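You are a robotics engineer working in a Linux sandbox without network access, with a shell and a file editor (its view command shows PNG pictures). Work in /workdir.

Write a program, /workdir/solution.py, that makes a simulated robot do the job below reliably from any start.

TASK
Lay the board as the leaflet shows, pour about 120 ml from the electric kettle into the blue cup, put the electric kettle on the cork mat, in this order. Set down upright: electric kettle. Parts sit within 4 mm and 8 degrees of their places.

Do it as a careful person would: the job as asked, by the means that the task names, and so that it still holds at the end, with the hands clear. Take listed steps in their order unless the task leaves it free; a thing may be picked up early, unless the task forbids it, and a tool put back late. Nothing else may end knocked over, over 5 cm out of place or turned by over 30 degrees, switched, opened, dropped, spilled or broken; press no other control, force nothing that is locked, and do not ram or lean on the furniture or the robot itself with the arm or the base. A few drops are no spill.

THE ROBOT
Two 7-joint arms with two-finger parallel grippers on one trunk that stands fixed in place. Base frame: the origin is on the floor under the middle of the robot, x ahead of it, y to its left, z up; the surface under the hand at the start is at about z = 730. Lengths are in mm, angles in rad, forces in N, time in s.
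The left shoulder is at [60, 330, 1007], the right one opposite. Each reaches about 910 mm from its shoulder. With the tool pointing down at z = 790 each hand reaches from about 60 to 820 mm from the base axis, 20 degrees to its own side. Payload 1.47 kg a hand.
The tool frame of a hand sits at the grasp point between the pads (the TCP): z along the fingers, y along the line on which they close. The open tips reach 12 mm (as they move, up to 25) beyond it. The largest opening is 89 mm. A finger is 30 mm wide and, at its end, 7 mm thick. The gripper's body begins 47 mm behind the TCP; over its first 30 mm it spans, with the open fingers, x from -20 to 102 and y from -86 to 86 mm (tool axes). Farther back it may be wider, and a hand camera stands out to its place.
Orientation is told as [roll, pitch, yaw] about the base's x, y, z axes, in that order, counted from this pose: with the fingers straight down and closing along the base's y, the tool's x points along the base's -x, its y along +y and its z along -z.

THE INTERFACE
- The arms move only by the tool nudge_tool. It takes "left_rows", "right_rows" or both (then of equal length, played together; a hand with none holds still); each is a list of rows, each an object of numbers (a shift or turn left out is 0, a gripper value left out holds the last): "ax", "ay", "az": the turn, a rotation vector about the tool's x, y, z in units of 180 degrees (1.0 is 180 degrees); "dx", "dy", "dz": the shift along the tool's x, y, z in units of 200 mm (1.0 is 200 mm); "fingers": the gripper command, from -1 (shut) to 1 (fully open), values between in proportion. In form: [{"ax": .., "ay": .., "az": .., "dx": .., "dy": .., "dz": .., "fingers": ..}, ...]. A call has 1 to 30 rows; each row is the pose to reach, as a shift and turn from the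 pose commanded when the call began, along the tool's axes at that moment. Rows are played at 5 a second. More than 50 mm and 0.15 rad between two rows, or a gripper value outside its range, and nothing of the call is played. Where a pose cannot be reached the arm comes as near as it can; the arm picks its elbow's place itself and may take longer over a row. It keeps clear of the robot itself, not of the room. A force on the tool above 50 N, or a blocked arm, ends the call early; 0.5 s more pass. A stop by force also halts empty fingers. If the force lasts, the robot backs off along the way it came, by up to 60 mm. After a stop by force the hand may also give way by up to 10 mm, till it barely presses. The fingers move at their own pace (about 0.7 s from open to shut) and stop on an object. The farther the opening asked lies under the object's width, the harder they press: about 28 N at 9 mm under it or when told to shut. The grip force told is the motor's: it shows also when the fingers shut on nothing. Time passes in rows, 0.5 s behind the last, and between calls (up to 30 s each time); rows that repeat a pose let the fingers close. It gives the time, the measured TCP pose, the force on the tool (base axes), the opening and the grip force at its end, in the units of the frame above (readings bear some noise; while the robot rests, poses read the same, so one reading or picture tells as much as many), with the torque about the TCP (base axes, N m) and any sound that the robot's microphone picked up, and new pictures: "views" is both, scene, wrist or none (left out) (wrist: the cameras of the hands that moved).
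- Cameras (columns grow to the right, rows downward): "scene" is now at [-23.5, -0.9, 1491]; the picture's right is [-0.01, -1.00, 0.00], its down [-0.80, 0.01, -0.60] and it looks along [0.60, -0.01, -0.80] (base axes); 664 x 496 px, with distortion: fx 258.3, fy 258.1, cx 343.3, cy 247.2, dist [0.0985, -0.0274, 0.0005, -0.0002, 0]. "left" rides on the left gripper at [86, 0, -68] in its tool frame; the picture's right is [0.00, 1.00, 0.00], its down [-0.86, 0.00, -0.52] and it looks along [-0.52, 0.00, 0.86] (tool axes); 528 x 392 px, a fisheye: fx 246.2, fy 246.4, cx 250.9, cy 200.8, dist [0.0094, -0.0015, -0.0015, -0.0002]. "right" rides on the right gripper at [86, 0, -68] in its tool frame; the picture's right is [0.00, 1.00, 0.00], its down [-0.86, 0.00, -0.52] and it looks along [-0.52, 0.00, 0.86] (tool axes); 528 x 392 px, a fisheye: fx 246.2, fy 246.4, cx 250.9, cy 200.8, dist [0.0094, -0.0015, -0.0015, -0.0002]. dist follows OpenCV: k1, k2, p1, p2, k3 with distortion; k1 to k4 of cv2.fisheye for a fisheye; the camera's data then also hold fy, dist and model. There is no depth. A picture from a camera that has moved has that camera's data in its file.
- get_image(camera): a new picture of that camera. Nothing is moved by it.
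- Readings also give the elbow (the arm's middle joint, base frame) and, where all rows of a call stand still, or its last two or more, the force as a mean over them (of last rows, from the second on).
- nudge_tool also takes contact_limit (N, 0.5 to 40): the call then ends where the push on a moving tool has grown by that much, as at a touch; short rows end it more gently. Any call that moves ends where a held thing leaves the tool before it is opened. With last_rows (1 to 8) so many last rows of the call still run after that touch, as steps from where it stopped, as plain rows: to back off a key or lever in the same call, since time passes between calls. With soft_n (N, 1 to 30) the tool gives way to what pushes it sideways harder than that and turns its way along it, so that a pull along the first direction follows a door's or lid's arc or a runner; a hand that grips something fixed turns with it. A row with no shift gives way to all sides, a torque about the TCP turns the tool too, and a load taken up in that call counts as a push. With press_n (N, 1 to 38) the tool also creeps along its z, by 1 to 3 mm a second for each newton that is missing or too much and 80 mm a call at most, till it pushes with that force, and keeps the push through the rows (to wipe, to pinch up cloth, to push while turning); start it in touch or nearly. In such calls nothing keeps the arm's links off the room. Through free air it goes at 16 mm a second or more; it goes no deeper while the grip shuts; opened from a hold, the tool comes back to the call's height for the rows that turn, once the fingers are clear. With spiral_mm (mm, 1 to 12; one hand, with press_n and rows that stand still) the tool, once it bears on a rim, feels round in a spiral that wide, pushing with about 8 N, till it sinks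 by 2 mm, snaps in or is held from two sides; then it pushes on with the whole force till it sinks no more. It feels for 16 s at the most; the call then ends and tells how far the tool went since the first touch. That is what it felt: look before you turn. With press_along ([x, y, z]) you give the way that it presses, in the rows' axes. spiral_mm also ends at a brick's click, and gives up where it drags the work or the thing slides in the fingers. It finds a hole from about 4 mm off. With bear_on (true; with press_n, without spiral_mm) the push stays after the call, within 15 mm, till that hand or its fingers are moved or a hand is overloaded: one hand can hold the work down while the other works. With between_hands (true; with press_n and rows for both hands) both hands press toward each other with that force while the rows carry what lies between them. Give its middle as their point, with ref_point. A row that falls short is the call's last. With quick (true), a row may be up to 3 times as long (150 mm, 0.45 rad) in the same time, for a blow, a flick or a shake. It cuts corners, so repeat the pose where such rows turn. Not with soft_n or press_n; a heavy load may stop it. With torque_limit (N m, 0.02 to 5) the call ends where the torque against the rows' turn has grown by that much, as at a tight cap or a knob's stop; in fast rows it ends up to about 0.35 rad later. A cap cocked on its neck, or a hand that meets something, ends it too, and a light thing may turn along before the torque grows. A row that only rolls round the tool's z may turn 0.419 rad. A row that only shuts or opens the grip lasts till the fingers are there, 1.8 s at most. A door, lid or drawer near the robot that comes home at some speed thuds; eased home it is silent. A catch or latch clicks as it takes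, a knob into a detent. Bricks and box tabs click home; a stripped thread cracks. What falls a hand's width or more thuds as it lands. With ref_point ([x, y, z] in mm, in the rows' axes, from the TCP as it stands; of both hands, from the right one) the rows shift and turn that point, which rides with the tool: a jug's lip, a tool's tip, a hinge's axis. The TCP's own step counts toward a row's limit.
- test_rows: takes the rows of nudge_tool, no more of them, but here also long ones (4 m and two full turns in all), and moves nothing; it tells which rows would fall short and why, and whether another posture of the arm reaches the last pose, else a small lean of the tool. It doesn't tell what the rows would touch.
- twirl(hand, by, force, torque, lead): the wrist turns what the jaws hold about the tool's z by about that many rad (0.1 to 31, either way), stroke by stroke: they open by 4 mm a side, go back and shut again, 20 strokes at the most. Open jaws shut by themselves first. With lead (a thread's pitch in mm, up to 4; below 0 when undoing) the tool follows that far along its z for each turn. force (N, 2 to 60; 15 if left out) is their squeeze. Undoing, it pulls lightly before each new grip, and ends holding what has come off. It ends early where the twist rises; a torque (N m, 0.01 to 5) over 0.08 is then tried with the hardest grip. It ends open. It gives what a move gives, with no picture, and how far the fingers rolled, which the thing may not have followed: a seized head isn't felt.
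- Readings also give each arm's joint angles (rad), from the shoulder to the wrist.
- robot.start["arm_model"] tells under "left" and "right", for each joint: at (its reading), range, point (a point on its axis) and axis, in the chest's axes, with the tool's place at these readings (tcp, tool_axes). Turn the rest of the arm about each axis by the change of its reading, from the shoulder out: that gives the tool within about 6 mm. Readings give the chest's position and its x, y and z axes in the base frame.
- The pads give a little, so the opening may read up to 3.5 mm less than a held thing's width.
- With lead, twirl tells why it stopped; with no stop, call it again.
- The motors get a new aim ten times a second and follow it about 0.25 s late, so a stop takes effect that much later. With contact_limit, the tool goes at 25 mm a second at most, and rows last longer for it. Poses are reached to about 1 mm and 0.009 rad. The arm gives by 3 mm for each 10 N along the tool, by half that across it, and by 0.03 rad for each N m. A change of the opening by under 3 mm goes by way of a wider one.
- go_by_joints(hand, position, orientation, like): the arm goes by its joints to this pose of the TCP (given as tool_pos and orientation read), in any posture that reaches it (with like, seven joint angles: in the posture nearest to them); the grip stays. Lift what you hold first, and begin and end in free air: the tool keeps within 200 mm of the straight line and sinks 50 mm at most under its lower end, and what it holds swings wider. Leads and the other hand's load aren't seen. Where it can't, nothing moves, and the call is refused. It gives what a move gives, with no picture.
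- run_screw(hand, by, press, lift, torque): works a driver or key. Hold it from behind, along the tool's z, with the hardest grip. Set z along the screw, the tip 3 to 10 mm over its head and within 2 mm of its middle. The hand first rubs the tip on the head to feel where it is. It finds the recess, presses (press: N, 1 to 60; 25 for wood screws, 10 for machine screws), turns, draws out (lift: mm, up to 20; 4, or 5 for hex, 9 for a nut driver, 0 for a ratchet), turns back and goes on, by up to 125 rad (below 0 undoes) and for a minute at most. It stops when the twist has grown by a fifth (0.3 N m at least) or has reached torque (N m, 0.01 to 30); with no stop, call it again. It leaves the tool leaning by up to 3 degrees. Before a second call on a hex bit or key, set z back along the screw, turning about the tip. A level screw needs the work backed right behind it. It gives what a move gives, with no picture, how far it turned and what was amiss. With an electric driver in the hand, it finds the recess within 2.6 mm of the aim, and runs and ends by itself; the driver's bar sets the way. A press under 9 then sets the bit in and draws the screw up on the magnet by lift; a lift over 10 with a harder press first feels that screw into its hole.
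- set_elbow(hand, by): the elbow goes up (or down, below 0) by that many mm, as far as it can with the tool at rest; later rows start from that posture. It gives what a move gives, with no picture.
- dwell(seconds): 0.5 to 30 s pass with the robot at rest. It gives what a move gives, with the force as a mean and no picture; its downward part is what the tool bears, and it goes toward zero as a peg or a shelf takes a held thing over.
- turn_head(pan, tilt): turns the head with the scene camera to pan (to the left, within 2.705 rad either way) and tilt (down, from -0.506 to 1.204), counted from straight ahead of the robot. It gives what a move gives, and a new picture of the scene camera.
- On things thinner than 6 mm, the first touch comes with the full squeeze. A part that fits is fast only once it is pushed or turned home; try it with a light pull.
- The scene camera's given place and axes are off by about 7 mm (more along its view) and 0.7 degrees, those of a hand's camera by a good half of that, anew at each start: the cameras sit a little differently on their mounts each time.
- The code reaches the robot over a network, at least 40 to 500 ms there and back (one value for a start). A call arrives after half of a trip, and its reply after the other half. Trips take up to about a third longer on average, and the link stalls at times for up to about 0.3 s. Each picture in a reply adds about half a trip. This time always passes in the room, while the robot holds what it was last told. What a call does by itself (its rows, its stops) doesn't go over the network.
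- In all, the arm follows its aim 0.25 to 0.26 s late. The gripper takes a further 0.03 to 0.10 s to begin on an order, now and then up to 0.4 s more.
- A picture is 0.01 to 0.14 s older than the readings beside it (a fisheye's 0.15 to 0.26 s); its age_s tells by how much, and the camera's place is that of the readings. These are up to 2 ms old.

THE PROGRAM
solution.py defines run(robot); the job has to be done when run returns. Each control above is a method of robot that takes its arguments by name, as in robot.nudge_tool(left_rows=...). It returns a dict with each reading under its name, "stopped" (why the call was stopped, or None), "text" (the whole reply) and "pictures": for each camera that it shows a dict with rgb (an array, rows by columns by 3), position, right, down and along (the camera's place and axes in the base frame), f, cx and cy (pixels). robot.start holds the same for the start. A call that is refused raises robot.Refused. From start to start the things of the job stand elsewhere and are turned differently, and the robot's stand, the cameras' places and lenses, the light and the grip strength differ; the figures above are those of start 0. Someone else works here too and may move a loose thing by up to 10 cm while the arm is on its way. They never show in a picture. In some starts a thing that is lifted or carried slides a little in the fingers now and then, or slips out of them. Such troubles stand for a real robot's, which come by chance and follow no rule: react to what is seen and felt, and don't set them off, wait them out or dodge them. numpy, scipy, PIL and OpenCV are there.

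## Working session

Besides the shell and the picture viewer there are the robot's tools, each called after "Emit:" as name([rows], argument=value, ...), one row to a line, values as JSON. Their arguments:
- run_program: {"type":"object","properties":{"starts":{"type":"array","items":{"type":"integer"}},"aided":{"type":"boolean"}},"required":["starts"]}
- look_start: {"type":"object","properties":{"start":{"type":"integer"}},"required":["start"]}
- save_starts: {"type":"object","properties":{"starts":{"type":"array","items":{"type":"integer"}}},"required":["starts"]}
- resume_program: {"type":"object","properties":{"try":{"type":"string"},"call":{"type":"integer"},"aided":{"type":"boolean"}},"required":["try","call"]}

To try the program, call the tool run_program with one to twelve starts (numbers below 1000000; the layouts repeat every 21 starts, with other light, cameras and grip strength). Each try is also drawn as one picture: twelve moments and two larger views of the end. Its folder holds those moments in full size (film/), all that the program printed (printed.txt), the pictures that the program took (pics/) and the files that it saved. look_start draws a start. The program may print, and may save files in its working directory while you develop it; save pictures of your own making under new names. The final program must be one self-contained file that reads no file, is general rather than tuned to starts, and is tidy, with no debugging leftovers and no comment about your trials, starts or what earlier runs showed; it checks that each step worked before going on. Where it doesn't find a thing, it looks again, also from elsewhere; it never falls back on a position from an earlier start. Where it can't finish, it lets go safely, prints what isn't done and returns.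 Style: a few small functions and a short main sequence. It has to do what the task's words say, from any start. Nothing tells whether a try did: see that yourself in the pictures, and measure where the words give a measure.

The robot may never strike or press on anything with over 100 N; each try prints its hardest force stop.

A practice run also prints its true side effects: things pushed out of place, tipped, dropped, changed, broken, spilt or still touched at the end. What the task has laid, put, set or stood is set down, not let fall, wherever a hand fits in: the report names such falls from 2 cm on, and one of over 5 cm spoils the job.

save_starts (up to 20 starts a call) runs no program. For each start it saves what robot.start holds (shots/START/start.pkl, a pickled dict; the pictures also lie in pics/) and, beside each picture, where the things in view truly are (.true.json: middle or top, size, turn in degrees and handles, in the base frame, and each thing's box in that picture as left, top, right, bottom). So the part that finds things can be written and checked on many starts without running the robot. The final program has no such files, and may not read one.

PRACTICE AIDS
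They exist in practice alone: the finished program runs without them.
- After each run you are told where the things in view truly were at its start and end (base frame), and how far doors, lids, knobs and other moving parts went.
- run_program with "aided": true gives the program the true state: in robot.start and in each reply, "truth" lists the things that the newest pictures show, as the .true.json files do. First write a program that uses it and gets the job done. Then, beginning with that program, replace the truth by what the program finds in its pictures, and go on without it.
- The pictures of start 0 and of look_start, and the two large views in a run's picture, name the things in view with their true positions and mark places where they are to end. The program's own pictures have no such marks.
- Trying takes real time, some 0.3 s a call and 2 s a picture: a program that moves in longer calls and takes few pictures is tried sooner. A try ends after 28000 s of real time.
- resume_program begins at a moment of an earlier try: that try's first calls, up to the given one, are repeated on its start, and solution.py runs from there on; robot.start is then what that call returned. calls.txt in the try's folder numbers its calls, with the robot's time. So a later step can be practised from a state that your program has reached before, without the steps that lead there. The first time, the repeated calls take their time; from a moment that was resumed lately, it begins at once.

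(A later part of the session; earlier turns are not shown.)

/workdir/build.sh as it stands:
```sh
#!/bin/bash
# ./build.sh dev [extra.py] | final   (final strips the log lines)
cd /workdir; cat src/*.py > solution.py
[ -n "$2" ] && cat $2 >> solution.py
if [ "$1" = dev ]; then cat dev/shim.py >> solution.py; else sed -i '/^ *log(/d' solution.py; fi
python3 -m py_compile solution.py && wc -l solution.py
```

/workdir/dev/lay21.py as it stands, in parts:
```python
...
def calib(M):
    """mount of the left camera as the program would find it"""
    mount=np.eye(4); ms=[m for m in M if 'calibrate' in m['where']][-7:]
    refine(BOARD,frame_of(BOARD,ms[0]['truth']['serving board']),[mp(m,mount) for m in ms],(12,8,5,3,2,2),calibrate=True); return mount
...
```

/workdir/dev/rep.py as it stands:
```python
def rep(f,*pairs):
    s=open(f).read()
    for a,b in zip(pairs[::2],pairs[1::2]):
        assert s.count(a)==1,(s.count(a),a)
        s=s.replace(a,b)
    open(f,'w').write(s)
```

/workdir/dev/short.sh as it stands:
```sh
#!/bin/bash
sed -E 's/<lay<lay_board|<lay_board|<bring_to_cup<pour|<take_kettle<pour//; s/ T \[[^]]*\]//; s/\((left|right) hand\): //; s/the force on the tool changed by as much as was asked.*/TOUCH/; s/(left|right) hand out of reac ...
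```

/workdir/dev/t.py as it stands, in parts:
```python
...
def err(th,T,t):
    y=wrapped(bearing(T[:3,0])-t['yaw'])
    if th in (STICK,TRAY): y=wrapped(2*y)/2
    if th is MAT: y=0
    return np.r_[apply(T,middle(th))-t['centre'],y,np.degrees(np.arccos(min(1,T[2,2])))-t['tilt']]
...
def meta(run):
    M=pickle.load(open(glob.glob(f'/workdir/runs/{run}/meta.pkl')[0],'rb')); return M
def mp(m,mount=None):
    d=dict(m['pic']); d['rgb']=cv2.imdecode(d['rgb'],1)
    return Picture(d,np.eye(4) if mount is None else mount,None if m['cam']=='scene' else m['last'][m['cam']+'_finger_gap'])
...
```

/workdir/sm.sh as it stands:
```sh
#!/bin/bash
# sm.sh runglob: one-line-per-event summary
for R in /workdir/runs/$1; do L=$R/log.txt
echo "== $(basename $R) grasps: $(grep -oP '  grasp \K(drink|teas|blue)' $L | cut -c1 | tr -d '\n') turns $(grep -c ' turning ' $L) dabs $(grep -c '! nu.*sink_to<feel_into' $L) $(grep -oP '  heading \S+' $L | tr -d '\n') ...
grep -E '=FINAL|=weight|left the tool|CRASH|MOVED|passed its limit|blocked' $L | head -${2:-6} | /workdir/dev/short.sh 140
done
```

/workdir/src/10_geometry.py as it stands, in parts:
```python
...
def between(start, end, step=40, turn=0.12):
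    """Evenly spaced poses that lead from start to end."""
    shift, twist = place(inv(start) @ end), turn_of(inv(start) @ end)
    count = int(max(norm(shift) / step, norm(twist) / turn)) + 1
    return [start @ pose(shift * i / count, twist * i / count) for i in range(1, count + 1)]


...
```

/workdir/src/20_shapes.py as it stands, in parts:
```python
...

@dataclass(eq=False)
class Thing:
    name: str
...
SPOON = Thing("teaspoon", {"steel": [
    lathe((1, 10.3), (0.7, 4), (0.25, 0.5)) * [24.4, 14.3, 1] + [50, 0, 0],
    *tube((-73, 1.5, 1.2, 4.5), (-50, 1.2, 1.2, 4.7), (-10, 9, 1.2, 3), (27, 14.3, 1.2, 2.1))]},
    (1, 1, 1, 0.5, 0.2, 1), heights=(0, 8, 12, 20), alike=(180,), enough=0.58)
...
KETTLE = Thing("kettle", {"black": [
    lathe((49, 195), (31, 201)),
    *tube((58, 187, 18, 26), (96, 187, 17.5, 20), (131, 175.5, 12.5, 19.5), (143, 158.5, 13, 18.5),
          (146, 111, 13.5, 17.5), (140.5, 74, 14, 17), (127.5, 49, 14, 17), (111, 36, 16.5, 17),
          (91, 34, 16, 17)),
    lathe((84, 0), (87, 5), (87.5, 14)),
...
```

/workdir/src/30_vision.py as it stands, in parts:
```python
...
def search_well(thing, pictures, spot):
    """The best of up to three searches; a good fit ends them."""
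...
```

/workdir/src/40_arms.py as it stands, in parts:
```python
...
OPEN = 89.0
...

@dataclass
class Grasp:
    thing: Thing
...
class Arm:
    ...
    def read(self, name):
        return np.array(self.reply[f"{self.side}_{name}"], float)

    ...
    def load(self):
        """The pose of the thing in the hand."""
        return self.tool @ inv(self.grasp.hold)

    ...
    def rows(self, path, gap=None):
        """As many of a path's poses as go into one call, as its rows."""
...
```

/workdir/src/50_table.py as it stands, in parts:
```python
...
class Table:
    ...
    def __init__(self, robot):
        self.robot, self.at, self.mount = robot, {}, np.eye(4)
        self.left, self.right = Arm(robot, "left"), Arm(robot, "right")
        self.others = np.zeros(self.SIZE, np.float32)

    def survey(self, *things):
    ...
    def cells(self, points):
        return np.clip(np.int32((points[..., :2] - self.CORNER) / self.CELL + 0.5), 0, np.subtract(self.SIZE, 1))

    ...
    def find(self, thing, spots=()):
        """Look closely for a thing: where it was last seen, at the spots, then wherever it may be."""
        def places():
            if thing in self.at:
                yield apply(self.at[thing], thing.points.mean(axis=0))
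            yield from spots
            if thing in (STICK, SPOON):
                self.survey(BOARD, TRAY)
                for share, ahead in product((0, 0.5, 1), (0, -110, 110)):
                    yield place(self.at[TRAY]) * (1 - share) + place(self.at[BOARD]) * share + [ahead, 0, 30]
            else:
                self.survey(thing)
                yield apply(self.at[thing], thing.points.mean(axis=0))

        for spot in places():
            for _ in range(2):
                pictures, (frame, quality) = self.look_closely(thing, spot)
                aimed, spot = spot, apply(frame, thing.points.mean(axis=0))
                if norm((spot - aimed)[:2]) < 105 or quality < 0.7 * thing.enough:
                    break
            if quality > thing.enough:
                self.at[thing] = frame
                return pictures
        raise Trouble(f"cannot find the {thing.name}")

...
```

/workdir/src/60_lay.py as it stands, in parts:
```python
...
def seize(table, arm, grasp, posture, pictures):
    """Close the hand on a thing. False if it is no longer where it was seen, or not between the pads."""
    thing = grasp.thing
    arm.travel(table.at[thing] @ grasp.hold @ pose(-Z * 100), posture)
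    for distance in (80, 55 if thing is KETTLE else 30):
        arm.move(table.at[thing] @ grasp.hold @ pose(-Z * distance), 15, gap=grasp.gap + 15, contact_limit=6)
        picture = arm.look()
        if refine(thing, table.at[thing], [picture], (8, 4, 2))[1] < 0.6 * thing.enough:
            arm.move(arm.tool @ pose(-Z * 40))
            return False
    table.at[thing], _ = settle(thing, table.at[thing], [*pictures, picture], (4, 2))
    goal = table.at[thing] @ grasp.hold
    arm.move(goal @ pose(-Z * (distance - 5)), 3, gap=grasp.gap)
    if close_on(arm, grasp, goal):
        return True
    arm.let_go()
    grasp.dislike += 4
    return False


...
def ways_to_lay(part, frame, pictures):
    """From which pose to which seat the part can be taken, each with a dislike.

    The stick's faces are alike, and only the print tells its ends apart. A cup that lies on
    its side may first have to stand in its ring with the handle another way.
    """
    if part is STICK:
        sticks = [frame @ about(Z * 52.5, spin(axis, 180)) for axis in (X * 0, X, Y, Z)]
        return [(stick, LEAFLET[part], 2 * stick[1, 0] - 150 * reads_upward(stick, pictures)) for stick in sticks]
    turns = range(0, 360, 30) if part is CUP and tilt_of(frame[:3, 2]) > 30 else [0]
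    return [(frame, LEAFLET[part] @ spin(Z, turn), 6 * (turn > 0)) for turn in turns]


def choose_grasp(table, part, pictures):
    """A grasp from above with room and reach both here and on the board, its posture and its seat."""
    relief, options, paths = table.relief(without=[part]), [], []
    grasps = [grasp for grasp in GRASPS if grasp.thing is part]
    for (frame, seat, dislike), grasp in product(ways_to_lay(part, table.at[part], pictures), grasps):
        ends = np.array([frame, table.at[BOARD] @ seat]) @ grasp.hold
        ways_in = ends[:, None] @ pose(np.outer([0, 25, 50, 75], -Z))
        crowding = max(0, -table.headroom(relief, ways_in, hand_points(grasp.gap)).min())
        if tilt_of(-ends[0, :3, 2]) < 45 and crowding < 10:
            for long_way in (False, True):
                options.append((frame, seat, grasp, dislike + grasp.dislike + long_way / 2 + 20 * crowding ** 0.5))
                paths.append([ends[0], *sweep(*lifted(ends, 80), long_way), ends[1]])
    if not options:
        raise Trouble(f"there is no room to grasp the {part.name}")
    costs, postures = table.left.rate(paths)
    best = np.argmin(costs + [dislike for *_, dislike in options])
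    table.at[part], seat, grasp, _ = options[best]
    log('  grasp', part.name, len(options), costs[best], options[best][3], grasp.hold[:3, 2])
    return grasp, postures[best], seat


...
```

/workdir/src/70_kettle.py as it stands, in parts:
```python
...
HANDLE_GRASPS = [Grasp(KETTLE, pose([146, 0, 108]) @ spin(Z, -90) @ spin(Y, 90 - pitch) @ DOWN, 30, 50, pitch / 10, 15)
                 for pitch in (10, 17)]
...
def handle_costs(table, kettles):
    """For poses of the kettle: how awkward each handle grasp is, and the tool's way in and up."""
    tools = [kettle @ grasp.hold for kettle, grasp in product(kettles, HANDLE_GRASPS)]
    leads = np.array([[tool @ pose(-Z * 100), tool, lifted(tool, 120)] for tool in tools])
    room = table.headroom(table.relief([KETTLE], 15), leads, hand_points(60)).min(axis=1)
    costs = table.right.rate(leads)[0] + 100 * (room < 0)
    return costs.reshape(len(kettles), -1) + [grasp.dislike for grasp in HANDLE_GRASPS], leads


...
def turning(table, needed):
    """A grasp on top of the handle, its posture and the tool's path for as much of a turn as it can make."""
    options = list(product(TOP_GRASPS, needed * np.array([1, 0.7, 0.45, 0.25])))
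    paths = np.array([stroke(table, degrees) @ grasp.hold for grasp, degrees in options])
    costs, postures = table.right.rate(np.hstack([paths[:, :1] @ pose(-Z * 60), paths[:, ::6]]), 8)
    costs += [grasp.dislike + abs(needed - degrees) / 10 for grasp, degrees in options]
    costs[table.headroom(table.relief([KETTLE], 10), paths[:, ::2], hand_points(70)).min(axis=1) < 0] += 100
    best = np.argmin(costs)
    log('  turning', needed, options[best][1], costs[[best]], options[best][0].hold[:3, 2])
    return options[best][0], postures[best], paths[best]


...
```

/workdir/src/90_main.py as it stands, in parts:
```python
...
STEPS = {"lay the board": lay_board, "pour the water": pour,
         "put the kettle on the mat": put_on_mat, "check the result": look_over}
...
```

```bash
cd /workdir && cat > /tmp/e.py <<'EOF'
exec(open('dev/rep.py').read())
rep('src/40_arms.py','@dataclass\nclass Grasp','@dataclass(eq=False)\nclass Grasp')
rep('src/50_table.py','''        self.others = np.zeros(self.SIZE, np.float32)
''','''        self.others, self.failed_grasps = np.zeros(self.SIZE, np.float32), []

    def dislike(self, grasp):
        return grasp.dislike + 4 * self.failed_grasps.count(grasp)
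''')
rep('src/60_lay.py','    grasp.dislike += 4\n','    table.failed_grasps.append(grasp)\n',
'''            for long_way in (False, True):
                options.append((frame, seat, grasp, dislike + grasp.dislike + long_way / 2 + 20 * crowding ** 0.5))
''','''            dislike += table.dislike(grasp) + 20 * crowding ** 0.5
            for long_way in (False, True):
                options.append((frame, seat, grasp, dislike + long_way / 2))
''')
rep('src/70_kettle.py','[grasp.dislike for grasp in HANDLE_GRASPS]','[table.dislike(grasp) for grasp in HANDLE_GRASPS]','[grasp.dislike + abs','[table.dislike(grasp) + abs')
EOF
python3 /tmp/e.py; grep -n "dislike" src/*.py | head -20; cat > /tmp/v.py <<'EOF'
exec(open('dev/t.py').read()); exec(open('dev/lay21.py').read()) if 0 else None
log=print
M=meta('026_start104')
mount=calib(M) if 'calib' in globals() else np.eye(4)
for i in (29,64,67,70):
    ps=[mp(M[j],mount) for j in range(i-2,i+1)]; t=M[i]['truth']['long teaspoon']
    for k in range(3):
        t0=time.time(); f,q=search_well(SPOON,ps,np.array([540,160,747.])); print(i,round(q,2),err(SPOON,f,t),round(time.time()-t0,1))
EOF
grep -n "def calib" -A6 dev/*.py | head -12; python3 /tmp/v.py
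```

```text
src/40_arms.py:40:    dislike: float = 0
src/50_table.py:12:    def dislike(self, grasp):
src/50_table.py:13:        return grasp.dislike + 4 * self.failed_grasps.count(grasp)
src/60_lay.py:83:    """From which pose to which seat the part can be taken, each with a dislike.
src/60_lay.py:99:    for (frame, seat, dislike), grasp in product(ways_to_lay(part, table.at[part], pictures), grasps):
src/60_lay.py:104:            dislike += table.dislike(grasp) + 20 * crowding ** 0.5
src/60_lay.py:106:                options.append((frame, seat, grasp, dislike + long_way / 2))
src/60_lay.py:111:    best = np.argmin(costs + [dislike for *_, dislike in options])
src/70_kettle.py:42:    return costs.reshape(len(kettles), -1) + [table.dislike(grasp) for grasp in HANDLE_GRASPS], leads
src/70_kettle.py:69:    costs += [table.dislike(grasp) + abs(needed - degrees) / 10 for grasp, degrees in options]
dev/lay21.py:17:def calib(M):
dev/lay21.py-18-    """mount of the left camera as the program would find it"""
dev/lay21.py-19-    mount=np.eye(4); ms=[m for m in M if 'calibrate' in m['where']][-7:]
dev/lay21.py-20-    refine(BOARD,frame_of(BOARD,ms[0]['truth']['serving board']),[mp(m,mount) for m in ms],(12,8,5,3,2,2),calibrate=True); return mount
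dev/lay21.py-21-def ktrue(m):
dev/lay21.py-22-    T=m['truth']; P=np.array([T[n]['centre'] for n in ('electric kettle','kettle lid','kettle switch')],float)
dev/lay21.py-23-    Q=np.array([[36.5,0,101.5],[1.5,0,194],[93,0,199]]); r=Rotation.align_vectors(P-P.mean(0),Q-Q.mean(0))[0]
29 0.53 [-1.43  1.73  5.19 -1.15 -2.94] 4.8
29 0.53 [-2.24  1.33  5.04 -0.73 -2.54] 4.8
29 0.53 [-1.6   1.68  5.08 -1.03 -2.83] 4.2
64 0.5 [-2.89  0.87  3.82 -2.18  2.22] 4.3
64 0.5 [-2.83  0.92  3.81 -2.23  2.35] 4.2
64 0.52 [-3.69  0.4   3.47 -1.81  0.74] 4.2
67 0.25 [ 177.33   77.92    2.3  -126.33  -10.  ] 4.8
67 0.19 [ 175.66  118.67   -1.7  -113.6   -10.  ] 4.9
67 0.25 [ 177.87   74.89    2.3  -126.12  -10.  ] 5.0
70 0.48 [  5.16  11.49  -1.7   -2.29 -10.  ] 4.7
70 0.57 [ 177.13  150.44    2.3  -115.55  -10.  ] 5.0
70 0.65 [ 180.91  133.25    2.3  -115.72  -10.  ] 1.8
```

```bash
cd /workdir && cat > /tmp/e.py <<'EOF'
exec(open('dev/rep.py').read())
rep('src/50_table.py','''            if quality > thing.enough:
                self.at[thing] = frame
                return pictures''','''            if quality > thing.enough and (thing is KETTLE or not self.others[tuple(self.cells(spot))]):
                self.at[thing] = frame
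                return pictures''')
EOF
python3 /tmp/e.py; sed -i "1s/.*/exec(open('dev\/lay21.py').read())/" /tmp/v.py; python3 /tmp/v.py
```

```text
29 0.84 [ 0.75  0.31 -0.18  0.47  0.02] 2.0
29 0.84 [ 0.7   0.26 -0.16  0.46 -0.09] 1.9
29 0.84 [ 0.76  0.33 -0.17  0.48  0.01] 1.7
64 0.78 [-0.13 -0.72 -1.16 -0.49 -1.07] 1.7
64 0.78 [-0.09 -0.69 -1.18 -0.47 -1.03] 1.7
64 0.78 [-0.26 -0.78 -0.85 -0.61 -0.76] 1.7
67 0.53 [  6.21  -6.69  -9.7    9.91 -10.  ] 5.3
67 0.53 [  6.14  -6.72  -9.7    9.89 -10.  ] 6.0
67 0.53 [  6.06  -6.76  -9.7    9.84 -10.  ] 5.3
70 0.53 [ 175.12  148.43   -1.7  -115.37  -10.  ] 5.4
70 0.59 [ 177.7   136.37   -1.7  -115.5   -10.  ] 5.0
70 0.56 [ 147.28  265.65   -2.91 -110.08   28.75] 5.2
```

```bash
cd /workdir && ./build.sh dev
```

```text
1414 solution.py
```

Emit:
run_program(starts=[104,107,108,109,110,111,112,113,114], aided=true)

```text
start 104: the program ran to its end; ended at 761 s after 375 calls; force stops 0; side effects: none; picture: runs/027_start104/film.png
truly, at the start (base frame, mm): serving board middle [475.0, 102.0, 750.0], turned 16.0 degrees; drink stick middle [469.0, 383.0, 790.0], turned -82.0 degrees; long teaspoon middle [531.0, 306.0, 757.0], turned 8.0 degrees; blue cup middle [519.0, 476.0, 774.0], turned 7.0 degrees; electric kettle middle [714.0, -260.0, 831.0], turned 70.0 degrees; cork mat middle [446.0, -206.0, 734.0], turned 18.0 degrees; crockery board middle [518.0, 390.0, 748.0], turned -82.0 degrees
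truly, at the end (base frame, mm): serving board middle [475.0, 102.0, 750.0], turned 16.0 degrees; drink stick middle [425.0, 152.0, 794.0], turned 16.0 degrees; long teaspoon middle [543.0, 122.0, 749.0], turned 106.0 degrees; blue cup middle [464.0, 73.0, 778.0], turned 16.0 degrees; electric kettle middle [473.0, -229.0, 839.0], turned -46.0 degrees; cork mat middle [445.0, -206.0, 734.0], turned 18.0 degrees; kettle switch middle [512.0, -270.0, 937.0], turned to 0.0 degrees (shut 0.0, open 14.0); kettle lid middle [449.0, -204.0, 932.0], turned to -0.0 degrees (shut 0.0, open 82.0)
truly, parts that move: kettle switch turns from 0 (shut) to 14 (open) degrees: -0 at the start, -0 to -0 on the way, 0 at the end; kettle lid turns from 0 (shut) to 82 (open) degrees: -0 at the start, -0 to -0 on the way, -0 at the end

start 107: the program ran to its end; ended at 567 s after 284 calls; force stops 0; side effects: none; picture: runs/027_start107/film.png
truly, at the start (base frame, mm): serving board middle [354.0, -79.0, 750.0], turned 144.0 degrees; drink stick middle [337.0, 193.0, 790.0], turned -83.0 degrees; long teaspoon middle [398.0, 114.0, 757.0], turned 7.0 degrees; blue cup middle [476.0, 299.0, 774.0], turned -124.0 degrees; electric kettle middle [684.0, -465.0, 831.0], turned -50.0 degrees; cork mat middle [349.0, -404.0, 734.0], turned 67.0 degrees; kettle lid middle [661.0, -439.0, 924.0], turned to -0.0 degrees (shut 0.0, open 82.0); crockery board middle [387.0, 199.0, 748.0], turned -83.0 degrees; cup middle [614.0, -167.0, 767.0], turned -86.0 degrees; saucer middle [613.0, -150.0, 741.0], turned -90.0 degrees
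truly, at the end (base frame, mm): serving board middle [355.0, -79.0, 750.0], turned 145.0 degrees; drink stick middle [347.0, -150.0, 794.0], turned 144.0 degrees; long teaspoon middle [298.0, -39.0, 749.0], turned -125.0 degrees; blue cup middle [386.0, -71.0, 778.0], turned 145.0 degrees; electric kettle middle [374.0, -429.0, 839.0], turned -44.0 degrees; cork mat middle [349.0, -403.0, 734.0], turned 67.0 degrees; kettle switch middle [415.0, -468.0, 937.0], turned to 0.0 degrees (shut 0.0, open 14.0); kettle lid middle [349.0, -405.0, 932.0], turned to -0.0 degrees (shut 0.0, open 82.0)
truly, parts that move: kettle lid turns from 0 (shut) to 82 (open) degrees: -0 at the start, -0 to -0 on the way, -0 at the end; kettle switch turns from 0 (shut) to 14 (open) degrees: -0 at the start, -0 to -0 on the way, 0 at the end

start 108: the program ran to its end; ended at 699 s after 355 calls; force stops 0; side effects: none; picture: runs/027_start108/film.png
truly, at the start (base frame, mm): serving board middle [490.0, 9.0, 750.0], turned 99.0 degrees; drink stick middle [379.0, 293.0, 790.0], turned -77.0 degrees; long teaspoon middle [446.0, 221.0, 757.0], turned 13.0 degrees; blue cup middle [604.0, 304.0, 766.0], turned 57.0 degrees; electric kettle middle [791.0, -350.0, 831.0], turned 105.0 degrees; cork mat middle [452.0, -306.0, 734.0], turned 151.0 degrees; crockery board middle [427.0, 304.0, 748.0], turned -77.0 degrees
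truly, at the end (base frame, mm): serving board middle [406.0, 8.0, 750.0], turned 97.0 degrees; drink stick middle [348.0, -34.0, 794.0], turned 97.0 degrees; long teaspoon middle [397.0, 79.0, 749.0], turned -173.0 degrees; blue cup middle [433.0, -8.0, 778.0], turned 97.0 degrees; electric kettle middle [476.0, -337.0, 839.0], turned -40.0 degrees; cork mat middle [452.0, -306.0, 734.0], turned 151.0 degrees; kettle lid middle [449.0, -314.0, 932.0], turned to -0.0 degrees (shut 0.0, open 82.0); kettle switch middle [519.0, -373.0, 937.0], turned to 0.0 degrees (shut 0.0, open 14.0)
truly, parts that move: kettle switch turns from 0 (shut) to 14 (open) degrees: -0 at the start, -0 to -0 on the way, 0 at the end; kettle lid turns from 0 (shut) to 82 (open) degrees: -0 at the start, -0 to -0 on the way, -0 at the end

start 109: the program ran to its end; ended at 740 s after 372 calls; force stops 0; side effects: none; picture: runs/027_start109/film.png
truly, at the start (base frame, mm): serving board middle [393.0, -37.0, 750.0], turned -174.0 degrees; drink stick middle [375.0, 202.0, 790.0], turned -91.0 degrees; long teaspoon middle [424.0, 117.0, 757.0], turned -1.0 degrees; blue cup middle [504.0, 302.0, 774.0], turned 150.0 degrees; electric kettle middle [706.0, -466.0, 831.0], turned -4.0 degrees; cork mat middle [420.0, -324.0, 734.0], turned -52.0 degrees; crockery board middle [425.0, 202.0, 748.0], turned -91.0 degrees
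truly, at the end (base frame, mm): serving board middle [393.0, -37.0, 750.0], turned -174.0 degrees; drink stick middle [434.0, -95.0, 794.0], turned -174.0 degrees; long teaspoon middle [322.0, -45.0, 749.0], turned -84.0 degrees; blue cup middle [409.0, -10.0, 778.0], turned -174.0 degrees; electric kettle middle [440.0, -365.0, 839.0], turned -34.0 degrees; cork mat middle [420.0, -324.0, 734.0], turned -51.0 degrees; kettle lid middle [411.0, -345.0, 932.0], turned to -0.0 degrees (shut 0.0, open 82.0); kettle switch middle [487.0, -397.0, 937.0], turned to 0.0 degrees (shut 0.0, open 14.0)
truly, parts that move: kettle lid turns from 0 (shut) to 82 (open) degrees: -0 at the start, -0 to -0 on the way, -0 at the end; kettle switch turns from 0 (shut) to 14 (open) degrees: -0 at the start, -0 to -0 on the way, 0 at the end

start 110: the program ran to its end; ended at 607 s after 302 calls; force stops 0; side effects: none; picture: runs/027_start110/film.png
truly, at the start (base frame, mm): serving board middle [399.0, -81.0, 750.0], turned 167.0 degrees; drink stick middle [279.0, 231.0, 790.0], turned -74.0 degrees; long teaspoon middle [351.0, 163.0, 757.0], turned 16.0 degrees; blue cup middle [359.0, 324.0, 774.0], turned 148.0 degrees; electric kettle middle [769.0, -395.0, 831.0], turned -101.0 degrees; cork mat middle [461.0, -377.0, 734.0], turned 22.0 degrees; crockery board middle [327.0, 245.0, 748.0], turned -74.0 degrees; cup middle [614.0, -167.0, 767.0], turned -86.0 degrees; serving leaflet middle [728.0, 168.0, 863.0], turned -73.0 degrees; saucer middle [613.0, -150.0, 741.0], turned -90.0 degrees
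truly, at the end (base frame, mm): serving board middle [399.0, -81.0, 750.0], turned 167.0 degrees; drink stick middle [419.0, -149.0, 794.0], turned -12.0 degrees; long teaspoon middle [329.0, -65.0, 749.0], turned -103.0 degrees; blue cup middle [424.0, -60.0, 778.0], turned 168.0 degrees; electric kettle middle [488.0, -401.0, 839.0], turned -45.0 degrees; cork mat middle [460.0, -377.0, 734.0], turned 22.0 degrees; kettle lid middle [464.0, -376.0, 932.0], turned to -0.0 degrees (shut 0.0, open 82.0); kettle switch middle [529.0, -441.0, 937.0], turned to 0.0 degrees (shut 0.0, open 14.0)
truly, parts that move: kettle lid turns from 0 (shut) to 82 (open) degrees: -0 at the start, -0 to -0 on the way, -0 at the end; kettle switch turns from 0 (shut) to 14 (open) degrees: 0 at the start, 0 to 0 on the way, 0 at the end

start 111: the program ran to its end; ended at 639 s after 328 calls; force stops 0; side effects: none; picture: runs/027_start111/film.png
truly, at the start (base frame, mm): serving board middle [411.0, 57.0, 750.0], turned -177.0 degrees; drink stick middle [327.0, 371.0, 790.0], turned -90.0 degrees; long teaspoon middle [378.0, 286.0, 757.0], turned 0.0 degrees; blue cup middle [485.0, 459.0, 772.0], turned -93.0 degrees; electric kettle middle [765.0, -399.0, 831.0], turned 70.0 degrees; cork mat middle [457.0, -323.0, 734.0], turned 53.0 degrees
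truly, at the end (base frame, mm): serving board middle [411.0, 57.0, 750.0], turned -177.0 degrees; drink stick middle [451.0, -2.0, 794.0], turned -177.0 degrees; long teaspoon middle [342.0, 53.0, 749.0], turned -86.0 degrees; blue cup middle [430.0, 82.0, 778.0], turned -176.0 degrees; electric kettle middle [483.0, -345.0, 839.0], turned -45.0 degrees; cork mat middle [457.0, -322.0, 734.0], turned 53.0 degrees; kettle lid middle [458.0, -320.0, 932.0], turned to -0.0 degrees (shut 0.0, open 82.0); kettle switch middle [523.0, -385.0, 937.0], turned to 0.0 degrees (shut 0.0, open 14.0); crockery board middle [378.0, 371.0, 748.0], turned -90.0 degrees
truly, parts that move: kettle switch turns from 0 (shut) to 14 (open) degrees: -0 at the start, -0 to -0 on the way, 0 at the end; kettle lid turns from 0 (shut) to 82 (open) degrees: -0 at the start, -0 to -0 on the way, -0 at the end

start 112: the program ran to its end; ended at 585 s after 285 calls; force stops 0; side effects: none; picture: runs/027_start112/film.png
truly, at the start (base frame, mm): serving board middle [395.0, 11.0, 750.0], turned 122.0 degrees; drink stick middle [311.0, 285.0, 790.0], turned -85.0 degrees; long teaspoon middle [369.0, 205.0, 757.0], turned 5.0 degrees; blue cup middle [314.0, 394.0, 774.0], turned 20.0 degrees; electric kettle middle [601.0, -349.0, 831.0], turned -85.0 degrees; cork mat middle [312.0, -258.0, 734.0], turned -17.0 degrees; kettle lid middle [598.0, -314.0, 924.0], turned to -0.0 degrees (shut 0.0, open 82.0); crockery board middle [361.0, 290.0, 748.0], turned -85.0 degrees
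truly, at the end (base frame, mm): serving board middle [395.0, 11.0, 750.0], turned 122.0 degrees; drink stick middle [361.0, -52.0, 794.0], turned 122.0 degrees; long teaspoon middle [357.0, 69.0, 749.0], turned -147.0 degrees; blue cup middle [426.0, 7.0, 778.0], turned 123.0 degrees; electric kettle middle [341.0, -280.0, 839.0], turned -47.0 degrees; cork mat middle [312.0, -257.0, 734.0], turned -17.0 degrees; kettle switch middle [379.0, -322.0, 937.0], turned to 0.0 degrees (shut 0.0, open 14.0); kettle lid middle [317.0, -254.0, 932.0], turned to -0.0 degrees (shut 0.0, open 82.0)
truly, parts that move: kettle lid turns from 0 (shut) to 82 (open) degrees: -0 at the start, -0 to -0 on the way, -0 at the end; kettle switch turns from 0 (shut) to 14 (open) degrees: -0 at the start, -0 to -0 on the way, 0 at the end

start 113: the program ran to its end; ended at 611 s after 348 calls; force stops 0; side effects: none; picture: runs/027_start113/film.png
truly, at the start (base frame, mm): serving board middle [407.0, 96.0, 750.0], turned -167.0 degrees; drink stick middle [351.0, 359.0, 790.0], turned -90.0 degrees; long teaspoon middle [401.0, 274.0, 757.0], turned 0.0 degrees; blue cup middle [551.0, 413.0, 766.0], turned 75.0 degrees; electric kettle middle [726.0, -322.0, 831.0], turned 71.0 degrees; cork mat middle [445.0, -201.0, 734.0], turned -59.0 degrees; cup middle [664.0, -67.0, 767.0], turned -86.0 degrees; kettle switch middle [744.0, -269.0, 929.0], turned to -0.0 degrees (shut 0.0, open 14.0); saucer middle [663.0, -50.0, 741.0], turned -90.0 degrees; silver sachet middle [637.0, 98.0, 733.0]; crockery board middle [401.0, 359.0, 748.0], turned -90.0 degrees; kettle lid middle [714.0, -355.0, 924.0], turned to -0.0 degrees (shut 0.0, open 82.0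)
truly, at the end (base frame, mm): serving board middle [407.0, 96.0, 750.0], turned -167.0 degrees; drink stick middle [455.0, 44.0, 794.0], turned -167.0 degrees; long teaspoon middle [341.0, 79.0, 749.0], turned -77.0 degrees; blue cup middle [423.0, 127.0, 778.0], turned -167.0 degrees; electric kettle middle [474.0, -228.0, 839.0], turned -46.0 degrees; cork mat middle [445.0, -201.0, 734.0], turned -59.0 degrees; kettle switch middle [513.0, -269.0, 937.0], turned to 0.0 degrees (shut 0.0, open 14.0); kettle lid middle [449.0, -203.0, 932.0], turned to -0.0 degrees (shut 0.0, open 82.0); crockery board middle [401.0, 360.0, 748.0], turned -90.0 degrees
truly, parts that move: kettle switch turns from 0 (shut) to 14 (open) degrees: -0 at the start, -0 to -0 on the way, 0 at the end; kettle lid turns from 0 (shut) to 82 (open) degrees: -0 at the start, -0 to -0 on the way, -0 at the end

start 114: the program ran to its end; ended at 570 s after 345 calls; force stops 0; side effects: none; picture: runs/027_start114/film.png
truly, at the start (base frame, mm): serving board middle [367.0, -1.0, 750.0], turned -156.0 degrees; drink stick middle [281.0, 301.0, 790.0], turned -92.0 degrees; long teaspoon middle [327.0, 214.0, 757.0], turned -2.0 degrees; blue cup middle [383.0, 408.0, 774.0], turned -157.0 degrees; electric kettle middle [658.0, -373.0, 831.0], turned 29.0 degrees; cork mat middle [370.0, -283.0, 734.0], turned -61.0 degrees; kettle lid middle [627.0, -389.0, 924.0], turned to -0.0 degrees (shut 0.0, open 82.0); cup middle [614.0, -117.0, 767.0], turned -86.0 degrees; crockery board middle [331.0, 299.0, 748.0], turned -92.0 degrees; saucer middle [613.0, -100.0, 741.0], turned -90.0 degrees; kettle switch middle [708.0, -346.0, 929.0], turned to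 -0.0 degrees (shut 0.0, open 14.0)
truly, at the end (base frame, mm): serving board middle [367.0, -1.0, 750.0], turned -156.0 degrees; drink stick middle [425.0, -43.0, 794.0], turned -156.0 degrees; long teaspoon middle [303.0, -28.0, 749.0], turned -66.0 degrees; blue cup middle [376.0, 32.0, 778.0], turned -156.0 degrees; electric kettle middle [394.0, -314.0, 839.0], turned -43.0 degrees; cork mat middle [370.0, -283.0, 734.0], turned -61.0 degrees; kettle switch middle [435.0, -353.0, 937.0], turned to 0.0 degrees (shut 0.0, open 14.0); kettle lid middle [369.0, -290.0, 932.0], turned to -0.0 degrees (shut 0.0, open 82.0)
truly, parts that move: kettle lid turns from 0 (shut) to 82 (open) degrees: -0 at the start, -0 to -0 on the way, -0 at the end; kettle switch turns from 0 (shut) to 14 (open) degrees: -0 at the start, -0 to -0 on the way, 0 at the end
```

```bash
cd /workdir; ./sm.sh '027_*' | head -50; grep -E 'seated\? dri|grasp dri|search dri|settle dri|inhand dri|left the tool' runs/027_start110/log.txt | dev/short.sh 150 | head -20
```

```text
== 027_start104 grasps: dtbb turns 2 dabs 0   heading -50 =water [124, 126, 125] 
375/761 =FINAL [-0.7 -0. 0.5 0. 0.] [-0.7 -0.7 0.3 0. 0.] [-1.3 -0.5 0. 0. 0.] kettle [2.6 3.3 7.5] 0
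== 027_start107 grasps: dtb turns 0 dabs 0   heading -10 =water [115, 116, 116] 
284/567 =FINAL [1.1 0.1 0.5 1. 0.] [-0.3 0.2 0.3 0. 0.] [-0.3 1. 0. 0. 0.] kettle [-1.3 -0.6 7.5] 0
== 027_start108 grasps: dtb turns 2 dabs 0   heading -30 =water [118, 118, 113] 
16/34 !MOVED serving board [490.0, 9.0, 750.0] [469.0, 9.0, 750.0] 99.0 99.0
17/38 !MOVED serving board [469.0, 9.0, 750.0] [406.0, 8.0, 750.0] 99.0 97.0
355/698 =FINAL [0.7 -0.3 0.5 0. 0.] [0.5 -1.5 0.3 -0. 0.] [0.3 -0.8 0. 0. 0.] kettle [-4. -7.5 7.5] 0
== 027_start109 grasps: dtbbb turns 1 dabs 0   heading -10 =water [120, 118, 118] 
121/253 ! nu l [489.4 203.8 848.8] F [0.6 -1.9 -0.3] g 0.0 22.6 carry<set_in_place row 9 the held thing left the tool; the commanded pose is
372/740 =FINAL [0.3 -0. 0.5 0. 0.] [1.4 0.7 0.3 0. 0.] [1.3 -0. 0. 0. 0.] kettle [-10.3 -20.6 7.5] 0
== 027_start110 grasps: dtb turns 1 dabs 0   heading -50 =water [118, 118, 119] 
302/607 =FINAL [0.2 -0.3 0.5 -1. 0.] [1.8 -0.3 0.3 -0. 0.] [0.1 -1.1 0. -1. 0.] kettle [2.2 1.8 7.5] 0
== 027_start111 grasps: dtb turns 2 dabs 3   heading -40 =water [110, 111, 113] 
328/639 =FINAL [-1.8 -1.1 0.5 0. 0.] [-0.9 0.3 0.3 -1. 0.] [-0.3 1. 0. -1. 0.] kettle [0.2 2.8 7.5] 0
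== 027_start112 grasps: dtb turns 0 dabs 3   heading -70 =water [113, 113, 111] 
285/585 =FINAL [-0. 0.5 0.5 0. 0.] [0.9 1.4 0.3 -1. 0.] [0.8 0.3 0. -1. 0.] kettle [4.1 3.7 7.5] 0
== 027_start113 grasps: dtbb turns 2 dabs 1   heading -20 =water [121, 123, 122] 
348/611 =FINAL [0. -0.5 0.5 0. 0.] [-2.2 1.3 0.3 0. 0.] [-2.1 -2.1 0. 0. 0.] kettle [3.6 -0.7 7.5] 0
== 027_start114 grasps: dtbb turns 1 dabs 0   heading -30 =water [121, 121, 123] 
345/570 =FINAL [-0.8 -0.4 0.5 0. 0.] [0.1 -1.5 0.3 0. 0.] [-0.9 -2. 0. 0. 0.] kettle [-2.7 -6.1 7.5] 0
28/63 search drink stick pic 10 q 0.72 [-0.6 0.1 0.5 -0.6 0.] search_well<look_closely<find
28/63 grasp drink stick 8 13.789201751348577 -63.84587713337643 [0. 0. -1.]
35/75 settle drink stick pic 12 q 0.71 [-0.6 0.1 0.5 1.6 0.] seize
43/92 inhand drink stick [0.7 0.2 -0.2 0.1 0.2]
60/128 seated? drink stick [-0.4 -0.2 -0.7] [0.5 1.7] q0.70
99/215 seated? drink stick [-0.2 -0.1 -0.4] [0.3 1.5] q0.67
138/299 seated? drink stick [-0.2 -0.2 -0.4] [0.3 1.3] q0.68
299/600 seated? drink stick [-0.5 -0.2 0.2] [0.5 2.] q0.70
```

```bash
cd /workdir && cat > /tmp/v.py <<'EOF'
import glob,pickle,re
out=[]
for f in sorted(glob.glob('runs/02[0-7]_*/log.txt')):
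    s=int(f.split('start')[1].split('/')[0]); L=open(f).read()
    m=re.findall(r'grasp drink stick \d+ (\S+)',L)
    if not m: continue
    try: T=pickle.load(open(f.replace('log.txt','meta.pkl'),'rb'))[-1]['truth']
    except Exception: continue
    d=(T['drink stick']['yaw']-T['serving board']['yaw']+180)%360-180
    if abs(d)>20 or float(m[0])>7: out.append((s%21,f.split('/')[1],[round(float(x),1) for x in m],d,T['drink stick']['tilt']))
for o in sorted(out): print(o)
print(T['drink stick'])
EOF
python3 /tmp/v.py; sed -n 1,16p dev/lay21.py
```

```text
(0, '024_start63', [2.0, 0.1, 6.3], 179.0, 180)
(0, '025_start63', [2.0, 6.3, 6.2], -180.0, 0)
(5, '021_start47', [15.8], 0.0, 0)
(5, '025_start89', [13.8], 0.0, 0)
(5, '027_start110', [13.8], -179.0, 0)
(6, '020_start27', [7.4], 0.0, 0)
(7, '020_start28', [10.4], 0.0, 0)
(7, '024_start70', [9.3], 0.0, 0)
(7, '025_start91', [9.9], 0.0, 0)
(7, '027_start112', [9.7], 0.0, 0)
(9, '020_start30', [16.7], 0.0, 0)
(9, '021_start30', [16.7], 0.0, 0)
(9, '023_start30', [16.8], 0.0, 0)
(9, '025_start93', [16.4], 0.0, 0)
(9, '027_start114', [16.4], 0.0, 0)
(12, '021_start54', [8.6], 0.0, 0)
(12, '024_start75', [8.8], 0.0, 0)
(12, '026_start96', [8.6], 0.0, 0)
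(15, '020_start36', [20.0], 1.0, 0)
(15, '023_start57', [21.0], 0.0, 0)
(15, '026_start99', [20.1], 0.0, 0)
(16, '021_start58', [15.6], 0.0, 0)
(16, '026_start100', [15.6], 0.0, 0)
(19, '020_start40', [16.4], 0.0, 0)
(19, '023_start61', [16.8], 0.0, 0)
(19, '026_start103', [16.8], 0.0, 0)
{'name': 'drink stick', 'centre': [425.0, -43.0, 794.0], 'size': [22.0, 7.0, 105.0], 'yaw': -156.0, 'tilt': 0, 'foot_top_z': [742.0, 847.0]}
exec(open('/workdir/dev/t.py').read())
class FakeRobot:
    class Refused(Exception): pass
    def __init__(s,n): s.start=pickle.load(open(f'/workdir/shots/{n}/start.pkl','rb'))
def truths(n):
    T={}
    for f in glob.glob(f'/workdir/shots/{n}/pics/*.true.json'):
        j=json.load(open(f))
        for t in (j if isinstance(j,list) else j.get('things') or j.get('truth')): T[t['name']]=t
    return T
def frame_of(th,t): return pose(t['centre'])@spin(Z,t['yaw'])@pose(-np.array(middle(th),float))
def fake(n):
    tb=Table(FakeRobot(n)); T=truths(n)
    for k,th in NAMES.items():
        if k in T: tb.at[th]=frame_of(th,T[k])
    return tb,T
```

```bash
cd /workdir && sed -i 's/LEAFLET\[part\], 2 \* stick\[1, 0\]/LEAFLET[part], 6 * stick[1, 0]/' src/60_lay.py; grep -n "6 \* stick" src/60_lay.py; L=runs/027_start109/log.txt; n=$(grep -n '=water' $L | cut -d: -f1); tail -n +$n $L | grep -v 'travel\|circle' | dev/short.sh 150 | head -32; grep -hE 'seated\? blue' runs/027_start1{04,09,13,14}/log.txt runs/026_start9[89]/log.txt| grep -v q0.0 | head -30
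```

```text
90:        return [(stick, LEAFLET[part], 6 * stick[1, 0] - 150 * reads_upward(stick, pictures)) for stick in sticks]
334/648 =water [120, 118, 118]
335/652 . nu l [352.4 151.3 1141.7] F [-0.1 -0.1 0.1] g 88.7 0.1 pour
336/658 . nu r [653.3 -59.1 1015.] F [0.2 -0.2 -9.2] g 27.7 27.9 pour
338/666 . nu r [531.1 -376.3 933.3] F [1. 1. -8.6] g 30.9 28.1 carry<put_on_mat<put_on_mat
339/668 . nu r [508.9 -431.5 916.6] F [0. 0.3 -8.3] g 32.0 27.2 carry<put_on_mat<put_on_mat
339/668 watch [0.3 0.2 33. 0.1] 0
342/674 hold kettle q 0.79 [-0.1 -0.9 0.5 0.4 -0.8] 1
342/674 refine cork mat pic 109 q 0.99 [0. 0.5 0. -0. 0.] track<put_on_mat<put_on_mat
343/676 . nu r [518.5 -431.4 883.9] F [-0.5 0. -8.9] g 32.0 28.1 lower_kettle<put_on_mat<put_on_mat
344/679 ! nu r [518.7 -431.7 866.8] F [-0.1 0.4 -7.5] g 30.5 27.2 lower_kettle<put_on_mat<put_on_mat row 12 TOUCH
345/680 . nu r [519.2 -432.1 866.4] F [-0.4 0. -4.3] g 30.5 28.3 lower_kettle<put_on_mat<put_on_mat
346/681 . nu r [519.3 -433.1 864.8] F [-0.3 -1. -3.3] g 30.2 27.6 lower_kettle<put_on_mat<put_on_mat
347/682 . nu r [519.1 -431.8 862.9] F [0.3 -0.8 -3.5] g 29.9 27.8 lower_kettle<put_on_mat<put_on_mat
348/683 . nu r [519.3 -432.4 861.4] F [0.3 -2. -3.3] g 29.9 27.7 lower_kettle<put_on_mat<put_on_mat
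349/684 . nu r [519.5 -431.8 860.] F [0.9 -1.7 -2.6] g 29.2 27.6 lower_kettle<put_on_mat<put_on_mat
350/685 . nu r [519.4 -432.3 858.6] F [1.2 -1.7 -1.4] g 28.8 28.1 lower_kettle<put_on_mat<put_on_mat
351/688 . nu r [519.8 -431.7 858.2] F [0.2 0. 0.7] g 50.3 0.0 grip<let_go<put_on_mat<put_on_mat
352/691 . nu r [477.6 -493.9 866.8] F [0.1 -0.5 -1.] g 50.3 0.0 let_go<put_on_mat<put_on_mat
358/702 search kettle pic 111 q 0.51 [5.3 -5. -7.5 -0.3 0.] covers_mat<put_on_mat<put_on_mat
358/702 search cork mat pic 111 q 0.97 [-2.1 -1.9 0. 0. 0.] covers_mat<put_on_mat<put_on_mat
360/710 search kettle pic 112 q 0.87 [-1.5 -4.2 -7.5 0.2 0.] survey<look_over
369/734 refine serving board pic 116 q 0.65 [-0.3 -0.4 0. -0.3 0.] track<first_misplaced<look_over
369/734 refine drink stick pic 116 q 0.66 [0. -0.5 0.8 -1.9 0.5] first_misplaced<look_over
369/734 seated? drink stick [0.4 0.2 0.3] [0.4 1.7] q0.66
369/734 refine teaspoon pic 116 q 0.73 [0. 0.3 2.3 -0.7 4.7] first_misplaced<look_over
369/734 seated? teaspoon [-1.2 -0.3 2.] [1.5 4.7] q0.73
369/734 refine blue cup pic 116 q 0.91 [0.1 -0.1 1.2 -0.4 0.7] first_misplaced<look_over
369/734 seated? blue cup [-1. 0.5 1.1] [1.2 0.7] q0.87
372/740 =FINAL [0.3 -0. 0.5 0. 0.] [1.4 0.7 0.3 0. 0.] [1.3 -0. 0. 0. 0.] kettle [-10.3 -20.6 7.5] 0
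372/740 =real time 1402 cpu 93
143/308   seated? blue cup [-2.7  1.6  0.4] [3.2 2.7] q0.73
182/390   seated? blue cup [ 0.7 -0.1 -0.3] [0.7 0.7] q0.74
372/755   seated? blue cup [ 0.5 -0.2  0.2] [0.5 0.3] q0.76
169/356   seated? blue cup [-1.6  2.4  0.9] [2.9 3.4] q0.85
207/438   seated? blue cup [-0.9  0.5  0.9] [1.1 0.5] q0.85
369/734   seated? blue cup [-1.   0.5  1.1] [1.2 0.7] q0.87
163/294   seated? blue cup [1.  1.6 0.6] [1.9 1. ] q0.85
345/606   seated? blue cup [1.4 1.5 1. ] [2.1 0.8] q0.87
142/243   seated? blue cup [-2.  -1.1  1.1] [2.3 1.6] q0.90
182/310   seated? blue cup [0.2 1.3 1.1] [1.4 1. ] q0.81
342/561   seated? blue cup [-0.1  1.3  0.4] [1.3 0.5] q0.84
158/306   seated? blue cup [ 0. -1.  0.] [1.  0.3] q0.81
313/556   seated? blue cup [ 0.2 -0.9 -0.2] [0.9 0.7] q0.79
158/283   seated? blue cup [ 2.  -2.   0.7] [2.8 3.2] q0.81
199/353   seated? blue cup [-0.3 -0.7  1.1] [0.9 0.8] q0.79
340/575   seated? blue cup [-0.1 -0.7  1.3] [0.9 0.8] q0.82
```

```bash
cd /workdir && cat > /tmp/v.py <<'EOF'
import glob,pickle,re,numpy as np
np.set_printoptions(precision=1,suppress=True,linewidth=200)
R=[]
for f in sorted(glob.glob('runs/02[3-7]_*/log.txt')):
    L=open(f).read()
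    a=re.findall(r'nu r \[(.*?)\] F .* grip<let_go<put_on_mat',L); b=re.findall(r'nu r \[(.*?)\] F .* let_go<put_on_mat',L)
    if not a: continue
    T=pickle.load(open(f.replace('log.txt','meta.pkl'),'rb'))[-1]['truth']
    a=np.array(a[-1].split(),float); b=np.array(b[-1].split(),float); z=(a-b)[:2]; z/=np.linalg.norm(z); y=np.array([z[1],-z[0]])
    k=T['electric kettle']; h=np.radians(k['yaw']); ax=np.array(k['centre'][:2])-36.5*np.array([np.cos(h),np.sin(h)]); m=np.array(T['cork mat']['centre'][:2])
    R.append([(ax-a[:2])@z,(ax-a[:2])@y,(ax-m)@z,(ax-m)@y,k['yaw']-np.degrees(np.arctan2(y[1],y[0])),a[2]-738])
R=np.array(R); print(len(R)); print(R.mean(0),R.std(0)); print(R.min(0),R.max(0)); print(R[np.argsort(R[:,2])[:6]])
EOF
python3 /tmp/v.py
```

```text
49
[   6.2 -145.4   -0.7    0.6   -1.4  115.4] [7.7 1.5 5.7 2.  2.8 7.6]
[  -7.8 -147.5  -22.8   -3.3   -6.6  107.6] [  23.2 -140.     6.2    6.4    5.1  140.1]
[[  10.3 -140.   -22.8    3.1    0.2  120.2]
 [  14.4 -143.6  -15.8    6.4   -4.6  130. ]
 [  18.5 -143.   -14.6   -0.2   -3.1  108.7]
 [  12.1 -143.4   -8.4    1.2   -4.2  125.8]
 [  15.1 -143.5   -8.4    4.9   -6.   116.9]
 [  12.1 -144.9   -6.4    1.8   -3.5  118.7]]
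```

```bash
cd /workdir && cat > dev/drops.py <<'EOF'


# ---- practice only: lose each part once on the way, lay only
import time as _t0
_R=np.random.default_rng(int(_t0.time()*1000)%2**31); _done=set(); _carry=carry
def carry(table,arm,goal,*a):
    th=arm.grasp.thing
    if th in _done: return _carry(table,arm,goal,*a)
    _done.add(th); f=arm.follow
    def cut(path,**k):
        del arm.follow
        n=int(_R.integers(2,max(3,len(path))))
        if n>4: f(path[:n-3]); path=path[n-3:n+2]
        else: path=path[:n+2]
        path[:1]=between(arm.tool,path[0],48,.145); rows=arm.rows(path)
        for r in rows[-3:]: r['fingers']=min(1,2*(arm.grasp.width+8)/OPEN-1)
        arm.reply=arm.robot.nudge_tool(left_rows=rows); log('DROP',th.name,n)
        arm.grasp=replace(arm.grasp,play=0)
        return False
    arm.follow=cut
    return _carry(table,arm,goal,*a)
for _k in list(STEPS)[1:]: STEPS[_k]=lambda t:None
def put_on_mat(t): pass
EOF
./build.sh dev dev/drops.py
```

```text
1437 solution.py
```

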